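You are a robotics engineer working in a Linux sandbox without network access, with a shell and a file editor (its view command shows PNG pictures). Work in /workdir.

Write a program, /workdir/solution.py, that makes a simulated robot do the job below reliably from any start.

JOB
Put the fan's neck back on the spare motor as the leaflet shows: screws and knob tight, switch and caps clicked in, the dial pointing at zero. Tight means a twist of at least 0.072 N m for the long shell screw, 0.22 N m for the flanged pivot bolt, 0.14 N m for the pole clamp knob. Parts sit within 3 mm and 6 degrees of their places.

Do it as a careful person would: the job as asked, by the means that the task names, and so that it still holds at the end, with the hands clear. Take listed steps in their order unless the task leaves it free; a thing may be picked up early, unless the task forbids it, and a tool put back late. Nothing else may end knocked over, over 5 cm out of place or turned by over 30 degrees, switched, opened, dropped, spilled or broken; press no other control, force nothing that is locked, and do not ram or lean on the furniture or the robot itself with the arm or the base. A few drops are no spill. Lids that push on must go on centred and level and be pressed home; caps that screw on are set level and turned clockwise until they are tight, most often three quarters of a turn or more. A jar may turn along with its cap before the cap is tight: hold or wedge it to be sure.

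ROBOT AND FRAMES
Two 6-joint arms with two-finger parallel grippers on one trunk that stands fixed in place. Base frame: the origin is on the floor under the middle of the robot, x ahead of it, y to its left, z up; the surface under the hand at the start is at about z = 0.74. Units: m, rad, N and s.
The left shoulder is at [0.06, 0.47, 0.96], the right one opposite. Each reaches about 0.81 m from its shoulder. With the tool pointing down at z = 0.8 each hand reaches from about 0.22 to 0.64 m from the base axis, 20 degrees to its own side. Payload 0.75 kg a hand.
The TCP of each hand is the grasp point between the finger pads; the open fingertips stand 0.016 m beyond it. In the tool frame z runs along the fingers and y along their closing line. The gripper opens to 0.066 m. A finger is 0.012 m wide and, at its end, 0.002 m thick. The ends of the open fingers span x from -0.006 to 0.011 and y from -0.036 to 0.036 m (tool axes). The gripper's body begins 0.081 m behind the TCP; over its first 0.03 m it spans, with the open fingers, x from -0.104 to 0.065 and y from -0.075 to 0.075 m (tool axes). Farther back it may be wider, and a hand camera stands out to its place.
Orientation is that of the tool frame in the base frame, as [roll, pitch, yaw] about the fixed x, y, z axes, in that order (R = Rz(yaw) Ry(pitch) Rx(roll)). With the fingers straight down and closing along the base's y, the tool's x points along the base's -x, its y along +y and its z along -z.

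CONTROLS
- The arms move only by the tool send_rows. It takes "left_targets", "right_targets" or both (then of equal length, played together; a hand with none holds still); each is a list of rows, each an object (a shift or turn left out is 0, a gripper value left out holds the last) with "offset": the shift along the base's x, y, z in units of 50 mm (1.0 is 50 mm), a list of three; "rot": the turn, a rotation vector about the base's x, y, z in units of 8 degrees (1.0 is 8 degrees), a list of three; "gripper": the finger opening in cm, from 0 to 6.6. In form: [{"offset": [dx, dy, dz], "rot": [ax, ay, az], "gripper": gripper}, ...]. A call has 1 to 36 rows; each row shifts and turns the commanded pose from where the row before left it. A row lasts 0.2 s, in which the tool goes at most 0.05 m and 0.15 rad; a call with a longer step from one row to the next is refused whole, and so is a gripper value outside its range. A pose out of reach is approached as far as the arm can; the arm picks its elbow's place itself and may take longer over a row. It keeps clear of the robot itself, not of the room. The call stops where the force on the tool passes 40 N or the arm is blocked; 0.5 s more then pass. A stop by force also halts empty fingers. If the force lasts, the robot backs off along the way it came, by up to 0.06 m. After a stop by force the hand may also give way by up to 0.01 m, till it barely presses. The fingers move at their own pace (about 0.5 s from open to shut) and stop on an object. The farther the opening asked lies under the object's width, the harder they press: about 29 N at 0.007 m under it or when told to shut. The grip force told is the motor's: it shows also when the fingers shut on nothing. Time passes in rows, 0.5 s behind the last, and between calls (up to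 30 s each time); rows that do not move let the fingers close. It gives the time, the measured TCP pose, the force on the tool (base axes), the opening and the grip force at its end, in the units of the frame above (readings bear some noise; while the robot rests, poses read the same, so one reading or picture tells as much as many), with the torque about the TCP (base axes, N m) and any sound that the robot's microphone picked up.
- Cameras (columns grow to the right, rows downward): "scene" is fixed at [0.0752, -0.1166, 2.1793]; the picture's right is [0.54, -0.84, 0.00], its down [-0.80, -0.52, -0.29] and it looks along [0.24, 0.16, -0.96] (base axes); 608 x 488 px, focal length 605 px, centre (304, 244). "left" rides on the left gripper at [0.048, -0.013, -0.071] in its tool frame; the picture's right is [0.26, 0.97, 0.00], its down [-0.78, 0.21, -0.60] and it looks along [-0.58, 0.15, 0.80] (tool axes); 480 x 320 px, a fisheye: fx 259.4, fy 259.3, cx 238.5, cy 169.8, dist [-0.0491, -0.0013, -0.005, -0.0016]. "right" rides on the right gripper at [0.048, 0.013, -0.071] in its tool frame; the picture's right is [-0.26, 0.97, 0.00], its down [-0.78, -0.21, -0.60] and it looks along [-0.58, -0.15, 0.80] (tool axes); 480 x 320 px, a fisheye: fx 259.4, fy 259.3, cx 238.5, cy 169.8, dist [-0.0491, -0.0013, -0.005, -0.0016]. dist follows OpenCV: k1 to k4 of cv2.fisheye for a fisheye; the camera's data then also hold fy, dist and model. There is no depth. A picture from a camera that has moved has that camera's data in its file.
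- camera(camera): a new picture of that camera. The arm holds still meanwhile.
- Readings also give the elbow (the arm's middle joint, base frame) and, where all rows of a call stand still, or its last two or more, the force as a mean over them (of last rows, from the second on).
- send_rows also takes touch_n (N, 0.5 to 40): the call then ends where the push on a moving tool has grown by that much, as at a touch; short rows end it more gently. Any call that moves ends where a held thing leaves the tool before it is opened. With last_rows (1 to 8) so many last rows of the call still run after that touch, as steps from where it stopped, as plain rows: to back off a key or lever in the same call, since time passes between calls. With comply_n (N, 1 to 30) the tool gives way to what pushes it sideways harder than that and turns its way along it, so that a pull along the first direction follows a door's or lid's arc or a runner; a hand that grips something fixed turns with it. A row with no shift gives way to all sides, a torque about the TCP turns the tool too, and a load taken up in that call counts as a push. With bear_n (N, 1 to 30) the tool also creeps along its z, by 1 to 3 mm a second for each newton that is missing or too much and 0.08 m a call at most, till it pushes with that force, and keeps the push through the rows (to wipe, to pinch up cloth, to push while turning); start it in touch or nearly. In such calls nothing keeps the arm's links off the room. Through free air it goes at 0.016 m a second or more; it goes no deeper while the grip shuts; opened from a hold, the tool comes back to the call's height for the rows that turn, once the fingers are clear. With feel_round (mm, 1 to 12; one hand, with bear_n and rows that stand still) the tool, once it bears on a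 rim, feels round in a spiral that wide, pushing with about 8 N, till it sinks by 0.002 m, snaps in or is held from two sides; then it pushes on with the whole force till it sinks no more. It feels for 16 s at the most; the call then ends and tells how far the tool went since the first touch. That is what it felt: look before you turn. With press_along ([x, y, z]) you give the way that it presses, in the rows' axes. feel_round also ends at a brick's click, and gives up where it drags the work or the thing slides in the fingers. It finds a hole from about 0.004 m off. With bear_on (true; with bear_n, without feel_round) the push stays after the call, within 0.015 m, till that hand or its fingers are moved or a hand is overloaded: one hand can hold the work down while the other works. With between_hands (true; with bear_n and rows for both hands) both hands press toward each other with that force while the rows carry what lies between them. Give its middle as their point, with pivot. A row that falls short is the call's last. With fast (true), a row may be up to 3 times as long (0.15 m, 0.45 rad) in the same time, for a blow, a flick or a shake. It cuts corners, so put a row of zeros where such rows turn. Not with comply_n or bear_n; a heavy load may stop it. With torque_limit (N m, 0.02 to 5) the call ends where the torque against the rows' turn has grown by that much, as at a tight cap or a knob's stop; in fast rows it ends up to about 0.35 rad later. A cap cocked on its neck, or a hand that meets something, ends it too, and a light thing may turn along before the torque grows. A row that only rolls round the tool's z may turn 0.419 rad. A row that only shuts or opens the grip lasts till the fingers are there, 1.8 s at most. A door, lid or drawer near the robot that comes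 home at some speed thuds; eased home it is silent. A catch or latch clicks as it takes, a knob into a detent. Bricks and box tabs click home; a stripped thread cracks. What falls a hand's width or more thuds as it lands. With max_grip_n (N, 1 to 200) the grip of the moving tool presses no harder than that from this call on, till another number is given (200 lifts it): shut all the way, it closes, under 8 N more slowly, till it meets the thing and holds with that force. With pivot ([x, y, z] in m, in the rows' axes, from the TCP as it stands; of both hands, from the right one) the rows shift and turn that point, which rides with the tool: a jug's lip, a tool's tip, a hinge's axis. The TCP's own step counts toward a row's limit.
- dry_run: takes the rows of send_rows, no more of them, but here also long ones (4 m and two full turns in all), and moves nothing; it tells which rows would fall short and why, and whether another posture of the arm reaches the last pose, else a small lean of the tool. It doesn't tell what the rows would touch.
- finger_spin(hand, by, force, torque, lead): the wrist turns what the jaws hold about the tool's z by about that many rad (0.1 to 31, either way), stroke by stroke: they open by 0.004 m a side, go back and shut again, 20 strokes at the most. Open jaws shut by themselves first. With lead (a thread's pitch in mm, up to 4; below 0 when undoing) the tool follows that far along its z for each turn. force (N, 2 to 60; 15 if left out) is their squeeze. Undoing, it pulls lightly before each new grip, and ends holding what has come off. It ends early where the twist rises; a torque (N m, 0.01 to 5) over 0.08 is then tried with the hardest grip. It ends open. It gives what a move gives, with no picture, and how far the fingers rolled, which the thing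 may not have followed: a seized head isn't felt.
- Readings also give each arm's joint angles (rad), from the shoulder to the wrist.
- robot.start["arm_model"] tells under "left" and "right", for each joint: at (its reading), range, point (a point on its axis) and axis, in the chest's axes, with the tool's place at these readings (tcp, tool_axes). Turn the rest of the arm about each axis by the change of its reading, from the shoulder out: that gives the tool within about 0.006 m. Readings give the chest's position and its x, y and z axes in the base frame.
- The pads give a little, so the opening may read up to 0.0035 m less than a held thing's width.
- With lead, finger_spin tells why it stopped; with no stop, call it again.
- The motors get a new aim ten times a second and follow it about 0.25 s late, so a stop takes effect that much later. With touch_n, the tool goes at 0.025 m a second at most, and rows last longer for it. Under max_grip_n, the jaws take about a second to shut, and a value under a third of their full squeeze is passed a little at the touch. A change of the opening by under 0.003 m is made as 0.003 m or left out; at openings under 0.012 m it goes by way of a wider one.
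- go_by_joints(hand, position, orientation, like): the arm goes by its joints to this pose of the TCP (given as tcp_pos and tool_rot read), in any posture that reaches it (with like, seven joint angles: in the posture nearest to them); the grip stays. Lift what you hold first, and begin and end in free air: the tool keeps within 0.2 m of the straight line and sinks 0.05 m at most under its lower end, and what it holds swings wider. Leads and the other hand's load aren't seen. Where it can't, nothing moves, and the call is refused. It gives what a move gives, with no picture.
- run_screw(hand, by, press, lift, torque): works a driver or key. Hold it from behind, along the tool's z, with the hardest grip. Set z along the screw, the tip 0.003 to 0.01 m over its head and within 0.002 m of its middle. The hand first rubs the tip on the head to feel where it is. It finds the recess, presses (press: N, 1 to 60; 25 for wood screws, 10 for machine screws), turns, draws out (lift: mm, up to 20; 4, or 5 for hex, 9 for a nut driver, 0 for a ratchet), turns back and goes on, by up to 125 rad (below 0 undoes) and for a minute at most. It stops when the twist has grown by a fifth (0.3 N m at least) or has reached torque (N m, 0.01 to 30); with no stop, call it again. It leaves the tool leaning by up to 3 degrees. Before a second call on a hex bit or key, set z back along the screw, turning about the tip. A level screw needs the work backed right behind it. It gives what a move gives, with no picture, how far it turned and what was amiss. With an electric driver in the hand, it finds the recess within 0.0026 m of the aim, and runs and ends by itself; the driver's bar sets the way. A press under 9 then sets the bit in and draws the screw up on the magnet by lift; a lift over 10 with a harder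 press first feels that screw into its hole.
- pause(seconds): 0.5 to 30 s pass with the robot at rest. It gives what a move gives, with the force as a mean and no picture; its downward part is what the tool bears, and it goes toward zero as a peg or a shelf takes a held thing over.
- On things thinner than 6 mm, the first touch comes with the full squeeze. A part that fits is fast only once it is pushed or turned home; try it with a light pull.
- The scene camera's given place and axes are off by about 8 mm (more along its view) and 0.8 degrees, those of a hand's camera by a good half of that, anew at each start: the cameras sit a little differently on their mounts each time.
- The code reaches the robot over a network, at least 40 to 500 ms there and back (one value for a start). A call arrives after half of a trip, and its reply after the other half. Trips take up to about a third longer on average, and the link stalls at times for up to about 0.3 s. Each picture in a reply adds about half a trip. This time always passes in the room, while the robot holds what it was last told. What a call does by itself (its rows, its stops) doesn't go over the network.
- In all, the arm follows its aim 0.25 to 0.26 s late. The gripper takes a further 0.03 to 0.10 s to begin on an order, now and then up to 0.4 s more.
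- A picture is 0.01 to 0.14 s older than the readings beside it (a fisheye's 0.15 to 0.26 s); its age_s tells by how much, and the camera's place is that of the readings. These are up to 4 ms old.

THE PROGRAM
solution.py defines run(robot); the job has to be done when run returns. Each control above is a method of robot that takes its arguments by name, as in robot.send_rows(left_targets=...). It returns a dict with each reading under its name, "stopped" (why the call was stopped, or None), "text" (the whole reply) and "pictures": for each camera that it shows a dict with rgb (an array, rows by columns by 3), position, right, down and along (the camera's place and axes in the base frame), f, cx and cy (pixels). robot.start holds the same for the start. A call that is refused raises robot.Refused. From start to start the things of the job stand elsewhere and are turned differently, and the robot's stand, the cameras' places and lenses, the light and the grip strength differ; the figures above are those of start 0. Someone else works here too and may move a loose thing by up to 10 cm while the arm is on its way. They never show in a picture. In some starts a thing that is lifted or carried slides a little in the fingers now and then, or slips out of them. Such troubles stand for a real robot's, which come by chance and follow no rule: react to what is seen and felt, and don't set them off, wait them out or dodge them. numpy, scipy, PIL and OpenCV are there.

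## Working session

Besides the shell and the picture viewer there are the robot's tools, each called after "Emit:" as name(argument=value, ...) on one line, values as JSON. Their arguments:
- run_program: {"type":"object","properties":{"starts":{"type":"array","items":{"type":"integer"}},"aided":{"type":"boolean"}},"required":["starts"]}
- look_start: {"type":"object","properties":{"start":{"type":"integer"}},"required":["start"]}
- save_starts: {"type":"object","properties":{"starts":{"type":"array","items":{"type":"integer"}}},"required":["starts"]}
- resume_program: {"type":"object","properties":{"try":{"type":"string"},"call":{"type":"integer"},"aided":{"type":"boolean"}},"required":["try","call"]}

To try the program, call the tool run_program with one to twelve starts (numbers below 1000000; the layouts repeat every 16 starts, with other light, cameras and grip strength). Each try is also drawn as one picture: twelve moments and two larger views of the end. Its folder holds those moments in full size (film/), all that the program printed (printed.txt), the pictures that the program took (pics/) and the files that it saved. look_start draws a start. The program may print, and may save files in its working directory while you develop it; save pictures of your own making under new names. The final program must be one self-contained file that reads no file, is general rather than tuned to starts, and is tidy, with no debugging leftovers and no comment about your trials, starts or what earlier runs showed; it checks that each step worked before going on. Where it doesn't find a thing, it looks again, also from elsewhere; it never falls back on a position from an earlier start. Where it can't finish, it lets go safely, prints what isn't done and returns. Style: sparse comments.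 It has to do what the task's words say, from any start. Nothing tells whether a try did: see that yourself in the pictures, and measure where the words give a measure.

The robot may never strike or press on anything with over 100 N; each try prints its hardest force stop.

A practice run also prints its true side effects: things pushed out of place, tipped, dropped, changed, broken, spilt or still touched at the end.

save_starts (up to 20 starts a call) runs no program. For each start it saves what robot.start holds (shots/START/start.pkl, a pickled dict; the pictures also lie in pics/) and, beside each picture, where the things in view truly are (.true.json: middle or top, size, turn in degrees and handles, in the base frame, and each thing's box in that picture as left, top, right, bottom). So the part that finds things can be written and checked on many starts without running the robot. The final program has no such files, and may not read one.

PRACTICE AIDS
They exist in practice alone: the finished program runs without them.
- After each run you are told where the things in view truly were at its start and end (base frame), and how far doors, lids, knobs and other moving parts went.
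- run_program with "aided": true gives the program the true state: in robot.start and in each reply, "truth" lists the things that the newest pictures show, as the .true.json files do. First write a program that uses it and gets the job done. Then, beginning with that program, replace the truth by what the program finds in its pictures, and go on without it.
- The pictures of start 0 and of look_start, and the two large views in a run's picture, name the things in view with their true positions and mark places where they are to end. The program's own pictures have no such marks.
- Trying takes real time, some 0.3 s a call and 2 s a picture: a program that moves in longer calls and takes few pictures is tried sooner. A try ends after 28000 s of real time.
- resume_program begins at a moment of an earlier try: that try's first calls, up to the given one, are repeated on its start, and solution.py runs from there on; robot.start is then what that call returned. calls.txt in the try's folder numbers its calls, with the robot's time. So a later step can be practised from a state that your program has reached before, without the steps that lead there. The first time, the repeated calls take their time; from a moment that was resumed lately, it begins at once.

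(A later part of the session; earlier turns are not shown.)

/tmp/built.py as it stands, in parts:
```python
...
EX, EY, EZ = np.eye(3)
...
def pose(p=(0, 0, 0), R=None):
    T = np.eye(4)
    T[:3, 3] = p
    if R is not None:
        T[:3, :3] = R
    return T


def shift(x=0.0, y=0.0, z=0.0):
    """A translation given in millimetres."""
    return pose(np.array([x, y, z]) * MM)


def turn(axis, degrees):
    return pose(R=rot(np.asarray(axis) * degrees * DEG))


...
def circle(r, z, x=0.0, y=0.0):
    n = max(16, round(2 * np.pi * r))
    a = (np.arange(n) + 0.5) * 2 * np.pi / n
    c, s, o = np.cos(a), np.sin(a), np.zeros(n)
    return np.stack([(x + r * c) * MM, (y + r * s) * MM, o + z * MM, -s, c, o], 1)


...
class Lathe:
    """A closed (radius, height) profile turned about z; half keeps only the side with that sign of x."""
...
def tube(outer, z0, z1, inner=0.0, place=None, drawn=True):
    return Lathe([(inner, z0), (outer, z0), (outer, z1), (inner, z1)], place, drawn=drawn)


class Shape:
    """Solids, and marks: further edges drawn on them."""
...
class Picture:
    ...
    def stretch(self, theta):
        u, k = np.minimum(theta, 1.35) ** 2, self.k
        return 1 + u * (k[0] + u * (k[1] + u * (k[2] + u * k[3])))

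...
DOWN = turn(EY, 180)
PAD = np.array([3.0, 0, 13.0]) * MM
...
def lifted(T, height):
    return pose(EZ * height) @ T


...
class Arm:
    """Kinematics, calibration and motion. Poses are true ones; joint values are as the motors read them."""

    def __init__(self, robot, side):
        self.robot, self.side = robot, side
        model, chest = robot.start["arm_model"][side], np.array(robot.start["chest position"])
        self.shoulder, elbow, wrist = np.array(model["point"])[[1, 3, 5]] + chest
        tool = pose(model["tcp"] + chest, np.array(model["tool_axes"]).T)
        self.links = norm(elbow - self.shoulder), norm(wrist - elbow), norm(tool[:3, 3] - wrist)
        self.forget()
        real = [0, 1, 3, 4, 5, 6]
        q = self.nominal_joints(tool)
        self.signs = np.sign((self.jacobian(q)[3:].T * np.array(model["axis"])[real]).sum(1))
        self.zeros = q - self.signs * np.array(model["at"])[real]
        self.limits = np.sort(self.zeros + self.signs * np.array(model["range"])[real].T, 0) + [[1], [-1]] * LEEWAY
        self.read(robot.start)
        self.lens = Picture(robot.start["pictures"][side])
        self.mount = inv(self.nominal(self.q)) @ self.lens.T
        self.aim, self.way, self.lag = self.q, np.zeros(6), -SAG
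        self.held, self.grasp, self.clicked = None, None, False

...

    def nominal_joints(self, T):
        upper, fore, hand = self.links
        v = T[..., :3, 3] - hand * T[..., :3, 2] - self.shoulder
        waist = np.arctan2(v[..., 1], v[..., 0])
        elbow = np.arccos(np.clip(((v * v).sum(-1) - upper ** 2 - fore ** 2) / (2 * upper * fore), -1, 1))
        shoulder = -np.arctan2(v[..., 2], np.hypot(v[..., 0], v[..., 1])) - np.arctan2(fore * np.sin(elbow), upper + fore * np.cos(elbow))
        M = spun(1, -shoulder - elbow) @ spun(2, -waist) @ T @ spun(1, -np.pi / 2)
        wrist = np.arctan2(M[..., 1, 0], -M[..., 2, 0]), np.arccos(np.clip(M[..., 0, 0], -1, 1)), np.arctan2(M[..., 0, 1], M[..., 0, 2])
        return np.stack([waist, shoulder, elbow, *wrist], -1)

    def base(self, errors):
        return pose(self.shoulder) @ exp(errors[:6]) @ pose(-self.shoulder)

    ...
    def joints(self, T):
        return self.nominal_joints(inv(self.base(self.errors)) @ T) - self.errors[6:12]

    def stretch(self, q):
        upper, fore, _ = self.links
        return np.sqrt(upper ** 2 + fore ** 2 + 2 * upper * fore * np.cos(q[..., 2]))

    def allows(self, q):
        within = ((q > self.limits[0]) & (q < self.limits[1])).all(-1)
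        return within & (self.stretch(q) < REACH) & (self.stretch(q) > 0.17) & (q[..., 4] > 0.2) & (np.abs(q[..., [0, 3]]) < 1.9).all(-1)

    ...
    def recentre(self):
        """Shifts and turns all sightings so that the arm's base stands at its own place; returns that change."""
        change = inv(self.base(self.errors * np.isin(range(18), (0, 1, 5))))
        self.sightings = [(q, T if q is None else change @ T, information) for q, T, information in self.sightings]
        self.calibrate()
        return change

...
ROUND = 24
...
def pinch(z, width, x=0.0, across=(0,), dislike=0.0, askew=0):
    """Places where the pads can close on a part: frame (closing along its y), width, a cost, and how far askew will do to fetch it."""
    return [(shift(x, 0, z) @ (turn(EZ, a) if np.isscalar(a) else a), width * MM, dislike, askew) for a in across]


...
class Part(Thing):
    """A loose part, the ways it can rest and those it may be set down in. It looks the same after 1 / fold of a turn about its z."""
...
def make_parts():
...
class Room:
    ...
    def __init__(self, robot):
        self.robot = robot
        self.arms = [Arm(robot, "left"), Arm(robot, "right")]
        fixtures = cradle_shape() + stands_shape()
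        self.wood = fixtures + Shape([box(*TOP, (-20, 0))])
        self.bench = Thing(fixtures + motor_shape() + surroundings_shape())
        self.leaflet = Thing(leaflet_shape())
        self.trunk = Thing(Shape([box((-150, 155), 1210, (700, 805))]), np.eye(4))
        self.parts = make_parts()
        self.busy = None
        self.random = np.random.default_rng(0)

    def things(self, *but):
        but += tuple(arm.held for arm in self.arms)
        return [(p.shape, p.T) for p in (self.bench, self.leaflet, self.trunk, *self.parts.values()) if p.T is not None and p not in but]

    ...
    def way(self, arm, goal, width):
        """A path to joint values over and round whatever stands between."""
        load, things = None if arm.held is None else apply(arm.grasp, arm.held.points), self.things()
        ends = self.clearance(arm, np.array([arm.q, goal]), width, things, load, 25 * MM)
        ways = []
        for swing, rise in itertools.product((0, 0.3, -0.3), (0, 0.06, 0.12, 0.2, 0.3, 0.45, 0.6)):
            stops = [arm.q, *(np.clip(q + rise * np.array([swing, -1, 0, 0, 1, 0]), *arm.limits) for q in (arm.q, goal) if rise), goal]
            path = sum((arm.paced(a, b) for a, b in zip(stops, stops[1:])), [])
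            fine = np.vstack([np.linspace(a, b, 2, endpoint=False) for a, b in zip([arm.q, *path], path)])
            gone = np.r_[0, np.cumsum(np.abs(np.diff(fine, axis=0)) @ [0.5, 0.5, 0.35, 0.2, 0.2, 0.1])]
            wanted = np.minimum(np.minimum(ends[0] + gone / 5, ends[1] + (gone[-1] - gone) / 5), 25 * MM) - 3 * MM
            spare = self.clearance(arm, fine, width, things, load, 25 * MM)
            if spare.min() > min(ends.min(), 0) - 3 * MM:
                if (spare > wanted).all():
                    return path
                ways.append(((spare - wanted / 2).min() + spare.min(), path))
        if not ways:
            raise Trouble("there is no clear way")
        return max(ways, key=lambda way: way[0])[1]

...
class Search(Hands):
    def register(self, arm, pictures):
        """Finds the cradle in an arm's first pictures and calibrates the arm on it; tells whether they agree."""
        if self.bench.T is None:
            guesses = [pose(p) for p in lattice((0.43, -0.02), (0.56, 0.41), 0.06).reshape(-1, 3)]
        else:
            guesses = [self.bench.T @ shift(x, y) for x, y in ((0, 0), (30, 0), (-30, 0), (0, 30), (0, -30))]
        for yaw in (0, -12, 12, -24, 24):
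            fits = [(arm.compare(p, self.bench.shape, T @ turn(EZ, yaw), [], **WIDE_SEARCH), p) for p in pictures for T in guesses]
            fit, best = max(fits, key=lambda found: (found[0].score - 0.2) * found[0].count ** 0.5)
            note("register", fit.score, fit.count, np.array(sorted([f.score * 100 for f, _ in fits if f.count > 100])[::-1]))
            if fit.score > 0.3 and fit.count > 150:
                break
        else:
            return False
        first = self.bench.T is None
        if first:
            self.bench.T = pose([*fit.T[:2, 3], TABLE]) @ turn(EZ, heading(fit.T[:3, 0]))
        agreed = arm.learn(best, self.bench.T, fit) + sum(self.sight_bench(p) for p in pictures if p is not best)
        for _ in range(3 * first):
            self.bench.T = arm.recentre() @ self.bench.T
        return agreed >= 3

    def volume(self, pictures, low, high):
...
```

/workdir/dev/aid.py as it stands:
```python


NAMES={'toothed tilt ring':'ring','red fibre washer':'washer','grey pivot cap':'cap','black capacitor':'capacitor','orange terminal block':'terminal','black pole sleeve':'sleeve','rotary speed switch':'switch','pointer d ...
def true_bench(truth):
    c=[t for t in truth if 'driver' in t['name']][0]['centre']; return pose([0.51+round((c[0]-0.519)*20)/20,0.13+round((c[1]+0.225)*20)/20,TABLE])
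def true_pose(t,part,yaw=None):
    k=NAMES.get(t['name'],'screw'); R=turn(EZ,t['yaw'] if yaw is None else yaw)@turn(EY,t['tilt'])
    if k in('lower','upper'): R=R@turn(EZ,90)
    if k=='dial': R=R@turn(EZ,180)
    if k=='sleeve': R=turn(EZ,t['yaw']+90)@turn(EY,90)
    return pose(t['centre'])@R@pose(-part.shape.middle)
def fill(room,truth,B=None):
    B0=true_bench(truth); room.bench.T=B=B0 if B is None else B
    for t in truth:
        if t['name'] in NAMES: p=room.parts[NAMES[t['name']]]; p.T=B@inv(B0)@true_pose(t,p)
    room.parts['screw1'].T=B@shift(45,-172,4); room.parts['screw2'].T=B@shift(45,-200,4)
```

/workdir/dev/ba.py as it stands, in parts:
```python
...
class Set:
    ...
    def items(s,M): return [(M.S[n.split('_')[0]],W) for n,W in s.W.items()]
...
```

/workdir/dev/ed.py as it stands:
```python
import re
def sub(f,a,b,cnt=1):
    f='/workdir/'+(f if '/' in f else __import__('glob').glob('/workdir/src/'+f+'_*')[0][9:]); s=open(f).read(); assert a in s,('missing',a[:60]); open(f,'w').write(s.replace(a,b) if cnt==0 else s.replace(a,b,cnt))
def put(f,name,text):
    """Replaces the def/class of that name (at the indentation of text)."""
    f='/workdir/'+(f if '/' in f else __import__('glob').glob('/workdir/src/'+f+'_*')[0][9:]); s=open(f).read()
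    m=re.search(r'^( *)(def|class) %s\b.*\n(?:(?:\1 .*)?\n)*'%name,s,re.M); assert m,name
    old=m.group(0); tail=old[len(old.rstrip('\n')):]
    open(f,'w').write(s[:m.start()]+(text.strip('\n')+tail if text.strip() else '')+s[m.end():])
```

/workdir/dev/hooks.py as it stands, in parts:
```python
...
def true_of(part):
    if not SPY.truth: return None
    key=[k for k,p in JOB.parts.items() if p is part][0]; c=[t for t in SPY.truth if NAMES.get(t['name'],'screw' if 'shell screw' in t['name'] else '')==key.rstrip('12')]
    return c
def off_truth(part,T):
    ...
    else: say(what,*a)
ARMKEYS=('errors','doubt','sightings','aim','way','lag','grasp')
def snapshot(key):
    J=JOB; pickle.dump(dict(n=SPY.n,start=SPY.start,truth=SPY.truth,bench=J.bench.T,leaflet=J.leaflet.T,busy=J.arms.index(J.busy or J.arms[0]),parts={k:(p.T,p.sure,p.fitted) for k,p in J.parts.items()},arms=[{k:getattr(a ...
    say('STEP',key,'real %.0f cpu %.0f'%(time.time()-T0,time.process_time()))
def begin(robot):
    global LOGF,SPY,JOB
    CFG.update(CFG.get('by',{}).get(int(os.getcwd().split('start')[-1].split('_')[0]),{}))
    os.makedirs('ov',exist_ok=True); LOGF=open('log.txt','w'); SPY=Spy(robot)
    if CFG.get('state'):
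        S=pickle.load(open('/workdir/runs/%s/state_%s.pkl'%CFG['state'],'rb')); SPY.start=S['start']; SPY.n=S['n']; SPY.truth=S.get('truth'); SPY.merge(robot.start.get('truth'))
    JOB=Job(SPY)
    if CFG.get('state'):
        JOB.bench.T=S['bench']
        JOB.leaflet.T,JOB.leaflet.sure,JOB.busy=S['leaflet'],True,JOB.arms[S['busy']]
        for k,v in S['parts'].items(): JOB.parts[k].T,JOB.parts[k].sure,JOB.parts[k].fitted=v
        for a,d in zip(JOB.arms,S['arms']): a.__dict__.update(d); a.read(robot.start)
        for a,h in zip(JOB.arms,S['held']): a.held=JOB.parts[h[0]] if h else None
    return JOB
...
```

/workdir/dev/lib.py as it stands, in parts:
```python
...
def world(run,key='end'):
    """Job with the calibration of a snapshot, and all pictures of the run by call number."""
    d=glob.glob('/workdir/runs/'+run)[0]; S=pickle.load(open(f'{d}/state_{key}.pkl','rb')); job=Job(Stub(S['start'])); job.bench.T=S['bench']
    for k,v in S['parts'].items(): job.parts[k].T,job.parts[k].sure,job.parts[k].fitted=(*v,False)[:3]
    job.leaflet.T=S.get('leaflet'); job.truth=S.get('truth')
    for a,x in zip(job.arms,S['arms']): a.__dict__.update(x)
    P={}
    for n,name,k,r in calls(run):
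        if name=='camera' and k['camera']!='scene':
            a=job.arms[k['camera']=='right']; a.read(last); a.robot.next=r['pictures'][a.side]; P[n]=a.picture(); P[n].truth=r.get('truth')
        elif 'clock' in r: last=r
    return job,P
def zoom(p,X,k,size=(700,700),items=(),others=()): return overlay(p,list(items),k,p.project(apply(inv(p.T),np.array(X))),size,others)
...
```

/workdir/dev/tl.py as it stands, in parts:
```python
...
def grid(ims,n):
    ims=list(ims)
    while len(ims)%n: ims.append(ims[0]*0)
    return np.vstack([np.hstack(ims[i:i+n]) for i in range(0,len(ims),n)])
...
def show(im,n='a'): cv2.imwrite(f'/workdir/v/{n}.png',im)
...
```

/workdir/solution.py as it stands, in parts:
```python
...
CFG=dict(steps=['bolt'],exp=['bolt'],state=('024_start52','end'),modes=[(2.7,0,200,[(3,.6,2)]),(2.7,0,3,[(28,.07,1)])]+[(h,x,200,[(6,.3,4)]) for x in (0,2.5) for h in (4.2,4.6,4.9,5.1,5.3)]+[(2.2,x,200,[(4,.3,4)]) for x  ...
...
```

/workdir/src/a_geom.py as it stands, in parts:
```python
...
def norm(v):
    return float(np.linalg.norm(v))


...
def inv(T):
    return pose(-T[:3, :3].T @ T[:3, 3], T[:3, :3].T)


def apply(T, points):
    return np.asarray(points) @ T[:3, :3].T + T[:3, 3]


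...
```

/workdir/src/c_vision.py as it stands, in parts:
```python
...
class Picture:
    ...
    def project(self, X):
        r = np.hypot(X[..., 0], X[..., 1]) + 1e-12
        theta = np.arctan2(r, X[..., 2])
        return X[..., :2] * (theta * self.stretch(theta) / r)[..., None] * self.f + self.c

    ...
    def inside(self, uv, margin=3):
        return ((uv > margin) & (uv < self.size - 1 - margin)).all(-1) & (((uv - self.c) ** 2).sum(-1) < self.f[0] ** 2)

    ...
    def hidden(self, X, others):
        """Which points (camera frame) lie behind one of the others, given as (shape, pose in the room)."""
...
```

Emit:
resume_program(try="024_start52", call=338, aided=true)

```text
start 52: the program ran to its end; ended at 693 s after 223 calls; force stops 2, the hardest at 40 N; side effects: none; picture: runs/028_start52/film.png
truly, at the start (base frame, m): toothed tilt ring middle [0.348, -0.101, 0.744], turned -146.0 degrees; lower neck shell middle [0.429, 0.473, 0.757], turned 18.0 degrees; black capacitor middle [0.301, 0.246, 0.755], turned -19.0 degrees; orange terminal block middle [0.466, -0.066, 0.752], turned -158.0 degrees; black pole sleeve middle [0.284, 0.352, 0.756], turned -16.0 degrees; upper neck shell middle [0.46, 0.652, 0.758], turned 91.0 degrees; red fibre washer middle [0.329, -0.028, 0.742], turned -75.0 degrees; rotary speed switch middle [0.482, 0.164, 0.754], turned -4.0 degrees; flanged pivot bolt middle [0.313, 0.07, 0.747], turned -145.0 degrees; grey pivot cap middle [0.411, 0.038, 0.747], turned 62.0 degrees; pointer dial middle [0.399, 0.107, 0.751], turned -79.0 degrees; rubber cord bush middle [0.532, 0.242, 0.749], turned -175.0 degrees; pole clamp knob middle [0.507, 0.113, 0.753], turned -10.0 degrees; yellow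 cross screwdriver middle [0.519, -0.025, 0.848], turned 83.0 degrees
truly, at the end (base frame, m): toothed tilt ring middle [0.511, 0.33, 0.802], turned -74.0 degrees; lower neck shell middle [0.429, 0.329, 0.803], turned -89.0 degrees; black capacitor middle [0.301, 0.246, 0.755], turned -19.0 degrees; orange terminal block middle [0.466, -0.066, 0.752], turned -158.0 degrees; black pole sleeve middle [0.284, 0.352, 0.756], turned -16.0 degrees; upper neck shell middle [0.46, 0.652, 0.758], turned 91.0 degrees; red fibre washer middle [0.509, 0.331, 0.818], turned -48.0 degrees; rotary speed switch middle [0.482, 0.164, 0.754], turned -4.0 degrees; flanged pivot bolt middle [0.51, 0.33, 0.811], turned 36.0 degrees; grey pivot cap middle [0.411, 0.038, 0.747], turned 62.0 degrees; pointer dial middle [0.399, 0.107, 0.751], turned -79.0 degrees; rubber cord bush middle [0.532, 0.242, 0.749], turned -175.0 degrees; pole clamp knob middle [0.507, 0.113, 0.753], turned -10.0 degrees; black guard pin middle [0.392, -0.61, 0.876], turned -90.0 degrees; new propeller middle [0.368, -0.416, 0.757], turned -40.0 degrees; cracked propeller middle [0.459, -0.729, 0.874], turned -70.0 degrees
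```

```bash
cd /workdir/dev; sed 's/   s [^;]*;//g' ../runs/028_start52/log.txt | grep -v "settled\|STEP\|held thing" | cut -c1-220
```

```text
376 488s    MODE 2.70 0 w 9.0 2.69 50.00 |0.6 11/41 23/40 16/40 w 8.2 -0.6,3.9,3.0 40.00
414 521s    MODE 2.70 0 w 9.4 2.58 40.00 |0.07 95 94 94 95 96 94 95 96 96 95 94 96 95 94 94 95 96 95 99 99 95 95 94 93 93 94 96 94 w 9.4 0.4,-1.0,3.5 39.00
430 538s    MODE 4.20 0 w 9.0 4.46 39.00 |0.3 15/39 8/39 6/39 STOP w 0.0 -6.7,3.3,2.5 39.00
446 554s TEXT stopped in row 4 (left hand): the force on the tool passed its limit at 40 N (the readings are from after the stop); the commanded pose is now the measured one
447 555s    MODE 4.60 0 w 9.1 4.55 39.00 |0.3 8/39 6/39 3/39 STOP w 0.0 -0.1,0.2,6.3 39.00
458 565s    MODE 4.90 0 w 0.0 6.09 39.00 w 0.0 1.4,1.2,6.1 39.00
468 574s    MODE 5.10 0 w 0.0 5.81 39.00 w 0.0 1.9,0.3,5.8 39.00
475 581s    MODE 5.30 0 w 0.0 6.34 39.00 w 0.0 1.2,0.9,6.3 39.00
491 598s    MODE 4.20 2.50 w 9.1 3.49 39.00 |0.3 15/39 15/38 4/38 10/38 15/38 11/38 w 9.0 0.7,-2.5,3.5 38.00
501 609s TEXT stopped in row 4 (left hand): the force on the tool passed its limit at 40 N (the readings are from after the stop); the commanded pose is now the measured one
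502 609s    MODE 4.60 2.50 w 9.0 4.92 38.00 |0.3 STOP w 0.0 3.2,1.7,6.8 38.00
510 617s    MODE 4.90 2.50 w 0.0 6.41 38.00 w 0.0 2.4,1.5,6.4 38.00
524 629s    MODE 5.10 2.50 w 0.0 6.70 38.00 w 0.0 2.7,4.8,6.7 38.00
534 638s    MODE 5.30 2.50 w 0.0 6.28 38.00 w 0.0 2.5,1.9,6.3 38.00
545 650s    MODE 2.20 -2 w 9.1 3.17 38.00 |0.3 15/38 18/38 1/38 20/37 w 9.1 0.1,0.3,3.3 37.00
563 668s    MODE 2.20 5 w 9.1 3.64 37.00 |0.3 17/37 8/37 5/37 10/37 w 9.0 3.5,-2.0,4.9 37.00
582 688s    MODE 2.20 7 w 9.3 4.63 37.00 |0.3 19/37 7/37 10/37 STOP w 0.0 6.1,-2.3,7.1 36.00
586 693s RESULT bolt est-true 0.0,0.0,-0.0 tilt 0/0 yaw -2/36.0
```

```bash
cd /workdir/dev; export OMP_NUM_THREADS=1 OPENBLAS_NUM_THREADS=1; cat > p12.py <<'E'
from lib import *
V=[]
for run in ('023_start63','023_start52','023_start49','022_start4[0-9]'):
    job,P=world(run); X=apply(job.bench.T,[.010,-.358,.15])
    for n,p in P.items():
        ends=apply(inv(p.T)@job.bench.T,np.array([[.010,-.358,z] for z in (.07,.212)]))
        if p.inside(p.project(ends),8).all() and not p.hidden(ends+[[0,0,-.02]],[]).any(): V.append((norm(np.diff(p.project(ends),axis=0)),p,X,job))
V.sort(key=lambda v:-v[0]); print([round(v[0]) for v in V])
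show(grid([zoom(p,X,min(3,400/l),(500,500)) for l,p,X,job in V[:6]],3))
E
python p12.py; grep -n "^class \|^def \|    def " ../src/a_geom.py ../src/c_vision.py | cut -d: -f3- | cut -c1-150 | tr '\n' ';'
```

```text
[85, 84, 83, 82, 82, 81, 48, 45, 15]
def norm(v):;def unit(v):;def rot(w):;def rotvec(R):;def pose(p=(0, 0, 0), R=None):;def shift(x=0.0, y=0.0, z=0.0):;def turn(axis, degrees):;def inv(T):;def apply(T, points):;def exp(x):;def log(T):;def about(point, w):;def skew(v):;def adjoint(T):;def spread(mm, degrees):;def heading(v):;def angle(a, b):;def wrap(degrees, period=360):;def line(a, b, step=1.0):;def outline(corners, step=1.0):;def circle(r, z, x=0.0, y=0.0):;def moved(T, edges):;def span(planes, origin, rays):;class Hull:;    def __init__(self, corners, drawn=True):;    def edges(self, eye):;    def hit(self, origin, rays):;    def distance(self, points):;def box(x, y, z, drawn=True):;class Lathe:;    def __init__(self, profile, place=None, half=0, drawn=True):;    def edges(self, eye):;    def inner_distance(self, x, y, z):;    def hit(self, origin, rays):;    def distance(self, points):;def tube(outer, z0, z1, inner=0.0, place=None, drawn=True):;class Shape:;    def __init__(self, solids, marks=()):;    def hit(self, origin, rays):;    def distance(self, points):;    def edges(self, eye):;    def __add__(self, other):;def frame_of(data):;class Picture:;    def __init__(self, data):;    def stretch(self, theta):;    def project(self, X):;    def rays(self, uv):;    def inside(self, uv, margin=3):;    def flow(self, X):;    def edge_map(self, blur):;    def support(self, uv, normals, blur):;    def match(self, uv, normals, reach):;    def hidden(self, X, others):;    def depth_map(self, backdrop, others):;    def pixels(self, points, depth):;    def tints(self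, bare):;    def visible(self, shape, T, others, apart=2.0):;    def trace(self, edges, T):;class Fit:;    def __init__(self, shape, T, cov, pictures, others, blurs=(1,), reaches=(3, 2, 1.5)):;    def views(self, shape, pictures, others):;    def search(self, views, root, blur, penalty):;    def descend(self, views, reach, start, cov):;
```

View /workdir/v/a.png

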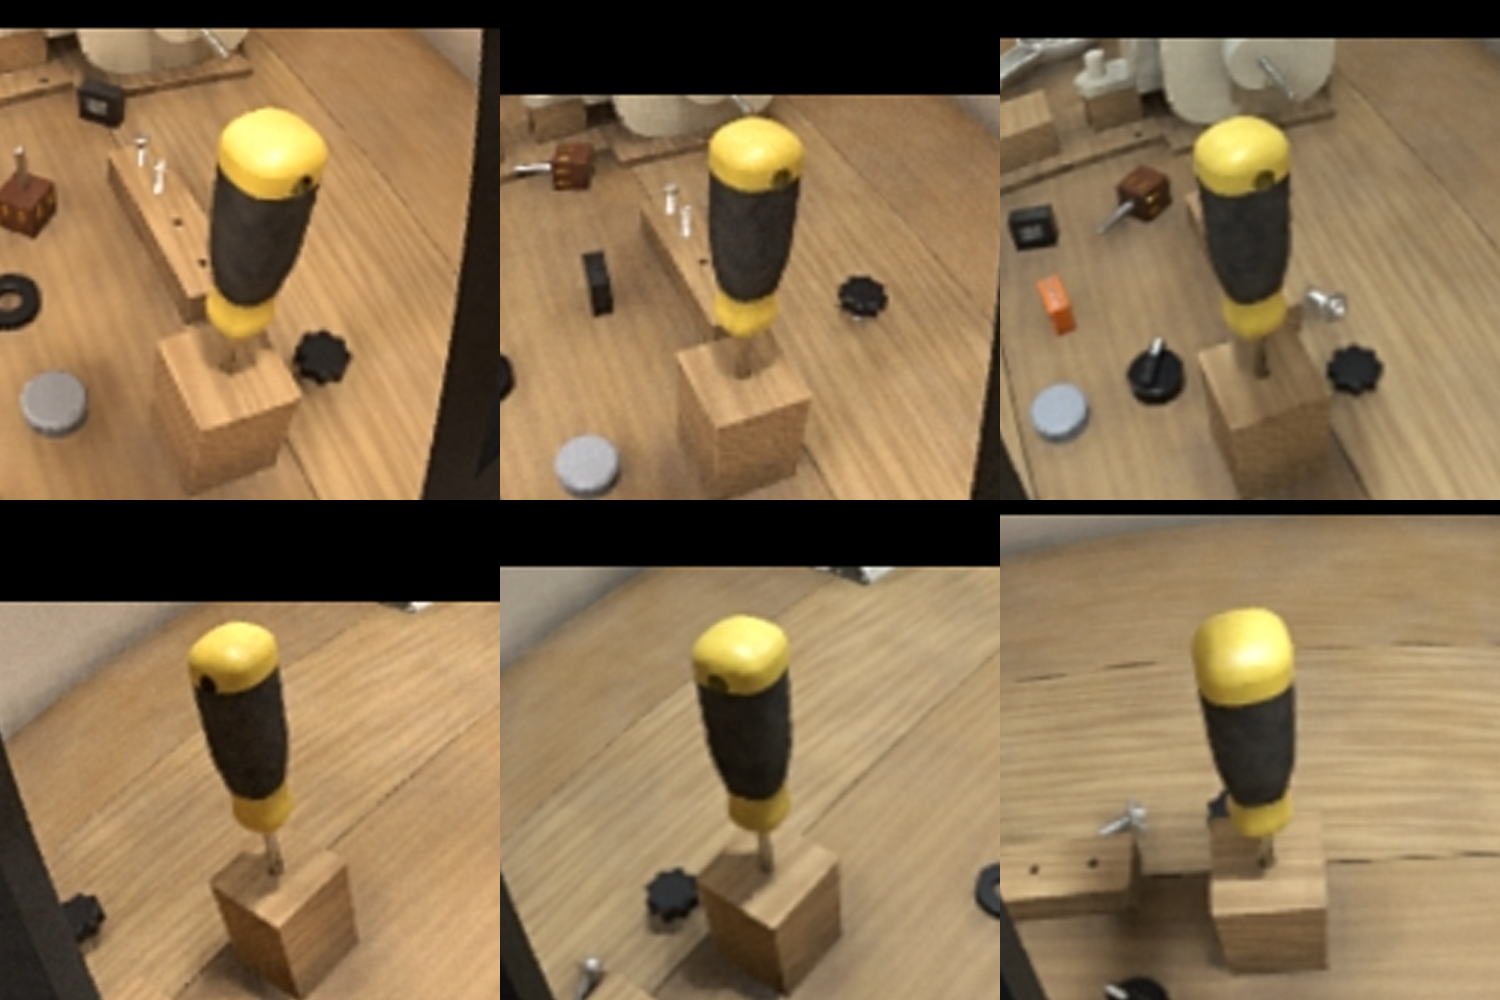

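```bash
cd /workdir; sed -n '/^def line/,$p' src/a_geom.py | grep -v '^$' | sed '/def hit/,/return/d;/def span/,/return/d;/def inner_distance/,/return/d' | cut -c1-170; sed -n '/^class Fit/,/def views/p' src/c_vision.py | grep -v '^$'; sed -n '/^def surroundings_shape/,/^def /p' src/b_shapes.py
```

```text
def line(a, b, step=1.0):
    """Samples of an edge: rows of point and tangent."""
    a, b = np.array(a, float), np.array(b, float)
    n = max(1, round(norm(b - a) / step))
    s = (np.arange(n)[:, None] + 0.5) / n
    return np.hstack([(a + s * (b - a)) * MM, np.tile(unit(b - a), (n, 1))])
def outline(corners, step=1.0):
    return np.vstack([line(a, b, step) for a, b in zip(corners, np.roll(corners, -1, 0))])
def circle(r, z, x=0.0, y=0.0):
    n = max(16, round(2 * np.pi * r))
    a = (np.arange(n) + 0.5) * 2 * np.pi / n
    c, s, o = np.cos(a), np.sin(a), np.zeros(n)
    return np.stack([(x + r * c) * MM, (y + r * s) * MM, o + z * MM, -s, c, o], 1)
def moved(T, edges):
    return np.hstack([apply(T, edges[:, :3]), edges[:, 3:] @ T[:3, :3].T])
class Hull:
    def __init__(self, corners, drawn=True):
        self.corners = np.array(corners, float) * MM
        hull = ConvexHull(self.corners)
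        self.planes = np.unique(hull.equations.round(7), axis=0)
        edges = [np.zeros((0, 6))]
        for i, j in itertools.product(range(len(hull.simplices)), range(3)):
            k = hull.neighbors[i, j]
            if drawn and k > i and hull.equations[i, :3] @ hull.equations[k, :3] < 0.95:
                edges.append(line(*self.corners[np.delete(hull.simplices[i], j)] / MM))
        self.creases = np.vstack(edges)
    def edges(self, eye):
        return self.creases
    def distance(self, points):
        return (points @ self.planes[:, :3].T + self.planes[:, 3]).max(-1)
def box(x, y, z, drawn=True):
    """Each side is a (from, to) pair, or a width about zero."""
    sides = [s if isinstance(s, tuple) else (-s / 2, s / 2) for s in (x, y, z)]
    return Hull(list(itertools.product(*sides)), drawn)
class Lathe:
    """A closed (radius, height) profile turned about z; half keeps only the side with that sign of x."""
    CELL = 0.1
    def __init__(self, profile, place=None, half=0, drawn=True):
        P = np.array(profile, float)
        self.place = np.eye(4) if place is None else place
        self.back, self.half, self.drawn = inv(self.place), half, drawn
        r, low, high = P[:, 0].max(), P[:, 1].min(), P[:, 1].max()
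        self.bound = box((-r * (half <= 0), r * (half >= 0)), 2 * r, (low, high), False)
        self.corners = apply(self.place, self.bound.corners)
        self.low = low - 1
        solid = np.zeros((int((high - low + 2) / self.CELL), int((r + 1) / self.CELL)), np.uint8)
        cv2.fillPoly(solid, [np.round((P - [0, self.low]) / self.CELL).astype(np.int32)], 1)
        outer, inner = (cv2.distanceTransform(m, cv2.DIST_L2, 5) for m in (1 - solid, solid))
        self.field = (outer - inner + solid) * self.CELL * MM
        creases, bends, walls = [np.zeros((0, 6))], [np.zeros((0, 10))], []
        for a, b, c in zip(np.roll(P, 1, 0), P, np.roll(P, -1, 0)):
            if b[0] > 0 and angle(b - a, c - b) > 32:
                creases.append(circle(*b))
            elif b[0] > 0:
                ring = circle(*b)
                bends.append(np.hstack([ring, np.tile(np.r_[b - a, c - b], (len(ring), 1))]))
            if abs(c[1] - b[1]) > 0.01 and b[0] + c[0] > 0:
                walls.append(line([b[0], 0, b[1]], [c[0], 0, c[1]]))
        if half:
            creases += [outline([(0, s * p[0], p[1]) for p in P]) for s in (1, -1)]
        self.creases, self.bends, self.walls = np.vstack(creases), np.vstack(bends), np.vstack(walls)
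    def edges(self, eye):
        if not self.drawn:
            return np.zeros((0, 6))
        e = apply(self.back, eye)
        r, z, dr, dz = self.walls[:, [0, 2, 3, 5]].T
        cos = (r + dr / dz * (e[2] - z)) / (np.hypot(e[0], e[1]) + 1e-9)
        ok = np.abs(cos) < 0.98
        B = self.bends
        out, up = ((e[:2] - B[:, :2]) * unit(B[:, :2])).sum(1), e[2] - B[:, 2]
        found = [self.creases, B[(B[:, 7] * out - B[:, 6] * up) * (B[:, 9] * out - B[:, 8] * up) < 0, :6]]
        for side in (1, -1):
            a = np.arctan2(e[1], e[0]) + side * np.arccos(cos[ok])
            c, s = np.cos(a), np.sin(a)
            points = np.stack([r[ok] * c, r[ok] * s, z[ok]], 1)
            normals = np.stack([dz[ok] * c, dz[ok] * s, -dr[ok]], 1)
            found.append(np.hstack([points, unit(np.cross(normals, points - e))]))
        found = np.vstack(found)
        return moved(self.place, found[found[:, 0] * self.half >= 0])
    def distance(self, points):
        p = apply(self.back, points)
        d = self.inner_distance(p[..., 0], p[..., 1], p[..., 2])
        return np.maximum(d, -self.half * p[..., 0]) if self.half else d
def tube(outer, z0, z1, inner=0.0, place=None, drawn=True):
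    return Lathe([(inner, z0), (outer, z0), (outer, z1), (inner, z1)], place, drawn=drawn)
class Shape:
    """Solids, and marks: further edges drawn on them."""
    def __init__(self, solids, marks=()):
        self.solids, self.marks = solids, list(marks)
        self.lows, self.highs = np.array([(s.corners.min(0), s.corners.max(0)) for s in solids]).transpose(1, 0, 2)
        self.low, self.high = self.lows.min(0), self.highs.max(0)
        self.middle = (self.low + self.high) / 2
        self.radius = norm(self.high - self.low) / 2
    def distance(self, points):
        return np.min([s.distance(points) for s in self.solids], 0)
    def edges(self, eye):
        return np.vstack([s.edges(eye) for s in self.solids] + self.marks)
    def __add__(self, other):
        return Shape(self.solids + other.solids, self.marks + other.marks)
class Fit:
    """Lays a shape on the edges in pictures, starting from pose T with covariance cov in the shape's frame."""
    def __init__(self, shape, T, cov, pictures, others, blurs=(1,), reaches=(3, 2, 1.5)):
        self.T, self.information, self.score, self.count = T, np.zeros((6, 6)), 0.0, 0
        values, vectors = np.linalg.eigh(cov)
        root = vectors * np.sqrt(np.maximum(values, 0))
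        views = self.views(shape, pictures, others)
        for stage, blur in enumerate(blurs if views else ()):
            self.search(views, root * 0.45 ** stage, blur, 0.004 * (stage == 0))
        if views and max(np.abs(p.trace(e[:1], T)[0] - p.trace(e[:1], self.T)[0]).max() for p, e in views) > 3:
            views = self.views(shape, pictures, others)
        for reach in reaches if views else ():
            self.descend(views, reach, T, cov)
    def views(self, shape, pictures, others):
def surroundings_shape():
    """The screwdriver in its block, the walls, and the other fan with its propeller and leaflet."""
    return Shape([
        tube(15, 105, 211, place=shift(9, -357), drawn=False),
        tube(4, 70, 105, place=shift(10, -357), drawn=False),
        box((-500, 500), (645, 800), (0, 900), False),
        box((385, 500), (-1300, 800), (0, 900), False),
        tube(105, 0, 36, place=shift(-142, -746), drawn=False),
        box((-290, 200), (-1300, -905), (0, 450), False),
        Hull([(x, y, z) for y in (-1100, -675) for x, z in ((175, 0), (310, 270), (385, 270), (385, 0))], False),
    ])


def leaflet_shape():
```

```bash
cd /workdir/dev; export OMP_NUM_THREADS=1 OPENBLAS_NUM_THREADS=1; python - <<'E'
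from ed import *
sub('b','''    """The screwdriver in its block, the walls, and the other fan with its propeller and leaflet."""
    return Shape([
        tube(15, 105, 211, place=shift(9, -357), drawn=False),
        tube(4, 70, 105, place=shift(10, -357), drawn=False),
''','''    """The walls, and the other fan with its propeller and leaflet."""
    return Shape([
''')
sub('b','def leaflet_shape():','''def driver_shape():
    handle = [(0, 98), (8, 98), (11.5, 103), (11.5, 110), (10.5, 117), (15, 145), (15, 183), (15.5, 196), (13, 202), (7, 205), (0, 205)]
    return Shape([Lathe([(0, 0), (0.8, 0), (3, 5), (3, 98), (0, 98)]), Lathe(handle)], [circle(10.8, 116), circle(15.3, 183)])


def leaflet_shape():''')
sub('d',"    def nominal_joints(self, T):\n","    def nominal_joints(self, T, bend=1):\n")
sub('d',"wrist = np.arctan2(M[..., 1, 0], -M[..., 2, 0]), np.arccos(np.clip(M[..., 0, 0], -1, 1)), np.arctan2(M[..., 0, 1], M[..., 0, 2])",
 "pitch, M = bend * np.arccos(np.clip(M[..., 0, 0], -1, 1)), bend * M\n        wrist = np.arctan2(M[..., 1, 0], -M[..., 2, 0]), pitch, np.arctan2(M[..., 0, 1], M[..., 0, 2])")
sub('d',"self.nominal_joints(inv(self.base(self.errors)) @ T) -","self.nominal_joints(inv(self.base(self.errors)) @ T, self.bend) -")
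sub('d',"(q[..., 4] > 0.2)","(self.bend * q[..., 4] > 0.2)")
sub('d',"        self.robot, self.side = robot, side\n","        self.robot, self.side, self.bend = robot, side, 1\n")
sub('d','joint values are as the motors read them."""','joint values are as the motors read them.\n\n    The wrist is bent down (bend 1) except to take something from the side (bend -1).\n    """')
sub('f',"        self.parts = make_parts()\n","        self.parts = make_parts()\n        self.driver = Part(\"screwdriver\", driver_shape(), ROUND, None, pinch(150, 30))\n")
sub('f',"(self.bench, self.leaflet, self.trunk, *self.parts.values())","(self.bench, self.leaflet, self.trunk, self.driver, *self.parts.values())")
sub('f',"np.array([swing, -1, 0, 0, 1, 0])","np.array([swing, -1, 0, 0, arm.bend > 0, 0])")
sub('h',"            self.bench.T = arm.recentre() @ self.bench.T\n","            self.bench.T = arm.recentre() @ self.bench.T\n        self.driver.T = self.bench.T @ DRIVER_HOLE\n")
sub('dev/hooks.py',"        JOB.bench.T=S['bench']\n","        JOB.bench.T=S['bench']; JOB.driver.T=S.get('driver',JOB.bench.T@DRIVER_HOLE)\n")
sub('dev/hooks.py',"bench=J.bench.T,","bench=J.bench.T,driver=J.driver.T,memo=CFG.get('memo'),")
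sub('dev/hooks.py',"held=[[k for k,p in J.parts.items() if p is a.held]","held=[[k for k,p in dict(J.parts,driver=J.driver).items() if p is a.held]")
sub('dev/hooks.py',"a.held=JOB.parts[h[0]] if h else None","a.held=dict(JOB.parts,driver=JOB.driver)[h[0]] if h else None\n        CFG['memo']=S.get('memo')")
sub('dev/hooks.py',"'lag','grasp')","'lag','grasp','bend')")
sub('dev/hooks.py',"    if not SPY.truth: return None\n","    if not SPY.truth: return None\n    if part is JOB.driver: return [t for t in SPY.truth if 'driver' in t['name']]\n")
sub('dev/lib.py',"job.leaflet.T=S.get('leaflet');","job.leaflet.T=S.get('leaflet'); job.driver.T=S.get('driver',job.bench.T@DRIVER_HOLE);")
E
grep -n "KNOB_HOLE =\|SCREW_HOLES =" ../src/*.py; sed -i 's/^KNOB_HOLE = .*/&\nDRIVER_HOLE = shift(10.5, -358, 5.5)/' ../src/b_shapes.py; sed -i 's/zoom(p,X,min(3,400\/l),(500,500)) for l,p,X,job in V\[:6\]\],3/zoom(p,X,5,(330,560),[(job.driver.shape,job.driver.T)]) for l,p,X,job in V[:6:2]+V[5:6]],4/' p12.py; python p12.py; head -20 t3.py | cut -c1-220
```

```text
../src/b_shapes.py:7:SCREW_HOLES = dict(screw1=shift(45.2, -172, 4), screw2=shift(45.2, -200, 4))
../src/b_shapes.py:8:KNOB_HOLE = shift(45.2, -263.7, 15.6)
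[85, 84, 83, 82, 82, 81, 48, 45, 15]
import lib
from lib import *
tl=lambda T:round(angle(T[:3,2],-EZ))
def leg(room,p,take,stops,seats):
    arm=take.arm; grasp=inv(take.tool)@p.T; sl=round(np.degrees(np.arcsin(abs(take.tool[2,1])))); ex=take.opening-p.widths[take.grip]-.007
    txt='%s%d'%(arm.side[0].upper(),tl(take.tool))+('[s%d+%d]'%(sl,ex*1e3) if ex>.001 else '')+'*'*int(p.dislikes[take.grip]>.4)
    arm.q=room.parked(arm)
    try: room.way(arm,arm.joints(room.hover(arm,take.tool,take.opening,.03)),take.opening)
    except Trouble: txt+='NOWAY'
    poses,rem=(seats[None],np.zeros(1)) if stops is None else (stops[0],stops[2])
    tools=poses@inv(grasp); c=room.effort(arm,lifted(np.concatenate(tools),.002),take.opening-.003,room.things(p),32).reshape(len(poses),-1)+np.minimum(rem,30)[:,None]
    if not np.isfinite(c.min()): raise Trouble(txt+'nodown')
    i=np.unravel_index(c.argmin(),c.shape); p.T=poses[i]; rest=p.resting(p.T)
    if stops is not None and abs(rest[2,2]-p.T[2,2])>.01: p.T=pose([*p.T[:2,3],TABLE])@turn(EZ,heading(p.T[:3,2]))@rest
    return txt+'/%d'%tl(tools[i])
for s in map(int,sys.argv[1:]):
    d,truth=shot(s); room=Job(Stub(d)); fill(room,truth); out=[]; t0=time.time()
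    for k,T in pickle.load(open(f'found/found{s+32}.pkl','rb')).items():
        if T is not None and 'screw' not in k: room.parts[k].T=T
    for k,seat in SEATS.items():
```

View /workdir/v/a.png

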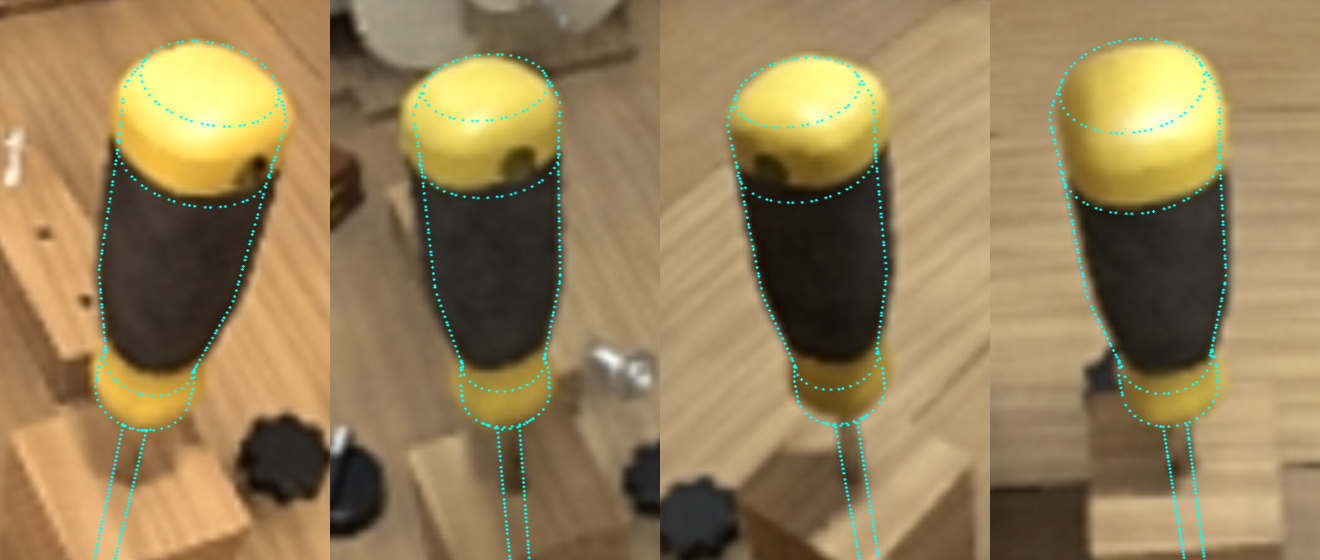

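```bash
cd /workdir/dev; export OMP_NUM_THREADS=1 OPENBLAS_NUM_THREADS=1; python - <<'E'
from ed import *
put('b','driver_shape','''def driver_shape():
    handle = [(0, 99), (9, 99), (12.8, 104), (12.8, 113), (11, 122), (16.2, 147), (16.6, 185), (16.3, 195), (13.5, 201), (7, 204.5), (0, 205)]
    return Shape([Lathe([(0, 0), (0.8, 0), (3, 5), (3, 99), (0, 99)]), Lathe(handle)], [circle(11.6, 124), circle(16.8, 185)])''')
sub('dev/t3.py',"fill(room,truth);","fill(room,truth); room.driver.T=room.bench.T@DRIVER_HOLE;")
E
python - <<'E'
from lib import *
job,P=world('023_start52'); arm=job.arms[1]; print(arm.limits)
for dy in (-.1,0,.1,.2):
  for th in (60,70):
    out=[]
    for az in (-15,0,75,90,105):
        T=pose([.521,-.228+dy,.855])@turn(EZ,az)@turn(EY,-th)@DOWN@turn(EZ,180)@pose(-PAD); q=arm.joints(T); q2=arm.joints(lifted(T,.085))
        out.append('%d: %.1f %.1f %.1f (%.1f) s%.2f'%(az,*q[3:],q2[3],arm.stretch(q2)))
    print(dy,th,' | '.join(out))
E
```

```text
Traceback (most recent call last):
  File "<stdin>", line 2, in <module>
  File "/workdir/dev/lib.py", line 35, in world
    d=glob.glob('/workdir/runs/'+run)[0]; S=pickle.load(open(f'{d}/state_{key}.pkl','rb')); job=Job(Stub(S['start'])); job.bench.T=S['bench']
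                                                                                                ~~~^^^^^^^^^^^^^^^^^^
  File "/tmp/built.py", line 1155, in __init__
    self.driver = Part("screwdriver", driver_shape(), ROUND, None, pinch(150, 30))
                  ~~~~^^^^^^^^^^^^^^^^^^^^^^^^^^^^^^^^^^^^^^^^^^^^^^^^^^^^^^^^^^^^
  File "/tmp/built.py", line 1044, in __init__
    self.grips, self.widths, self.dislikes, self.askews = map(np.array, zip(*grips))
    ^^^^^^^^^^^^^^^^^^^^^^^^^^^^^^^^^^^^^^^^^^^^^^^^^^^
ValueError: not enough values to unpack (expected 4, got 0)
```

```bash
cd /workdir/dev; export OMP_NUM_THREADS=1 OPENBLAS_NUM_THREADS=1; sed -i 's/pinch(150, 30))/pinch(109, 27), (95,))/' ../src/f_room.py
python - <<'E'
from lib import *
job,P=world('023_start52'); arm=job.arms[1]; print(arm.limits)
for dy in (-.1,0,.1,.2):
  for th in (55,70):
    out=[]
    for az in (-15,0,75,90,105):
        T=pose([.521,-.228+dy,.855])@turn(EZ,az)@turn(EY,-th)@DOWN@turn(EZ,180)@pose(-PAD); q=arm.joints(T); q2=arm.joints(lifted(T,.085))
        out.append('%d: %.1f %.1f %.1f (%.1f) s%.2f'%(az,*q[3:],q2[3],arm.stretch(q2)))
    print(dy,th,' | '.join(out))
E
```

```text
[[-3.   -3.19 -0.11 -3.01 -1.78 -3.  ]
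 [ 3.   -0.16  2.86  3.    2.15  3.01]]
-0.1 55 -15: -1.6 0.6 -0.9 (-1.3) s0.39 | 0: -2.1 0.4 -0.6 (-1.5) s0.37 | 75: 1.2 1.0 1.1 (1.1) s0.46 | 90: 1.1 1.3 1.1 (1.0) s0.51 | 105: 1.0 1.5 1.1 (1.0) s0.55
-0.1 70 -15: -2.0 0.9 -0.5 (-1.8) s0.37 | 0: -2.5 0.8 -0.2 (-2.3) s0.33 | 75: 1.5 1.2 0.8 (1.4) s0.45 | 90: 1.3 1.4 0.9 (1.3) s0.50 | 105: 1.2 1.7 1.0 (1.2) s0.55
0 55 -15: -1.3 0.8 -1.1 (-1.1) s0.45 | 0: -1.7 0.5 -1.0 (-1.3) s0.42 | 75: 1.3 0.9 1.1 (1.2) s0.47 | 90: 1.2 1.1 1.2 (1.1) s0.51 | 105: 1.0 1.4 1.2 (1.0) s0.56
0 70 -15: -1.7 1.0 -0.7 (-1.6) s0.43 | 0: -2.1 0.8 -0.5 (-1.9) s0.39 | 75: 1.7 1.1 0.8 (1.5) s0.45 | 90: 1.4 1.3 1.0 (1.4) s0.50 | 105: 1.2 1.5 1.1 (1.2) s0.55
0.1 55 -15: -1.1 0.9 -1.3 (-1.0) s0.52 | 0: -1.3 0.6 -1.2 (-1.1) s0.48 | 75: 1.4 0.7 1.3 (1.2) s0.49 | 90: 1.2 1.0 1.3 (1.1) s0.53 | 105: 1.1 1.3 1.4 (1.0) s0.58
0.1 70 -15: -1.5 1.0 -1.0 (-1.4) s0.50 | 0: -1.8 0.8 -0.8 (-1.6) s0.46 | 75: 1.8 0.9 0.9 (1.6) s0.47 | 90: 1.5 1.1 1.1 (1.4) s0.52 | 105: 1.3 1.4 1.2 (1.3) s0.57
0.2 55 -15: -0.9 1.2 -1.6 (-0.9) s0.60 | 0: -1.0 0.8 -1.5 (-0.9) s0.56 | 75: 1.2 0.6 1.6 (1.0) s0.54 | 90: 1.1 1.0 1.6 (1.0) s0.57 | 105: 1.0 1.4 1.7 (1.0) s0.61
0.2 70 -15: -1.3 1.2 -1.3 (-1.2) s0.58 | 0: -1.5 0.9 -1.1 (-1.4) s0.54 | 75: 1.8 0.7 1.0 (1.6) s0.51 | 90: 1.5 1.0 1.2 (1.4) s0.56 | 105: 1.3 1.4 1.5 (1.3) s0.61
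```

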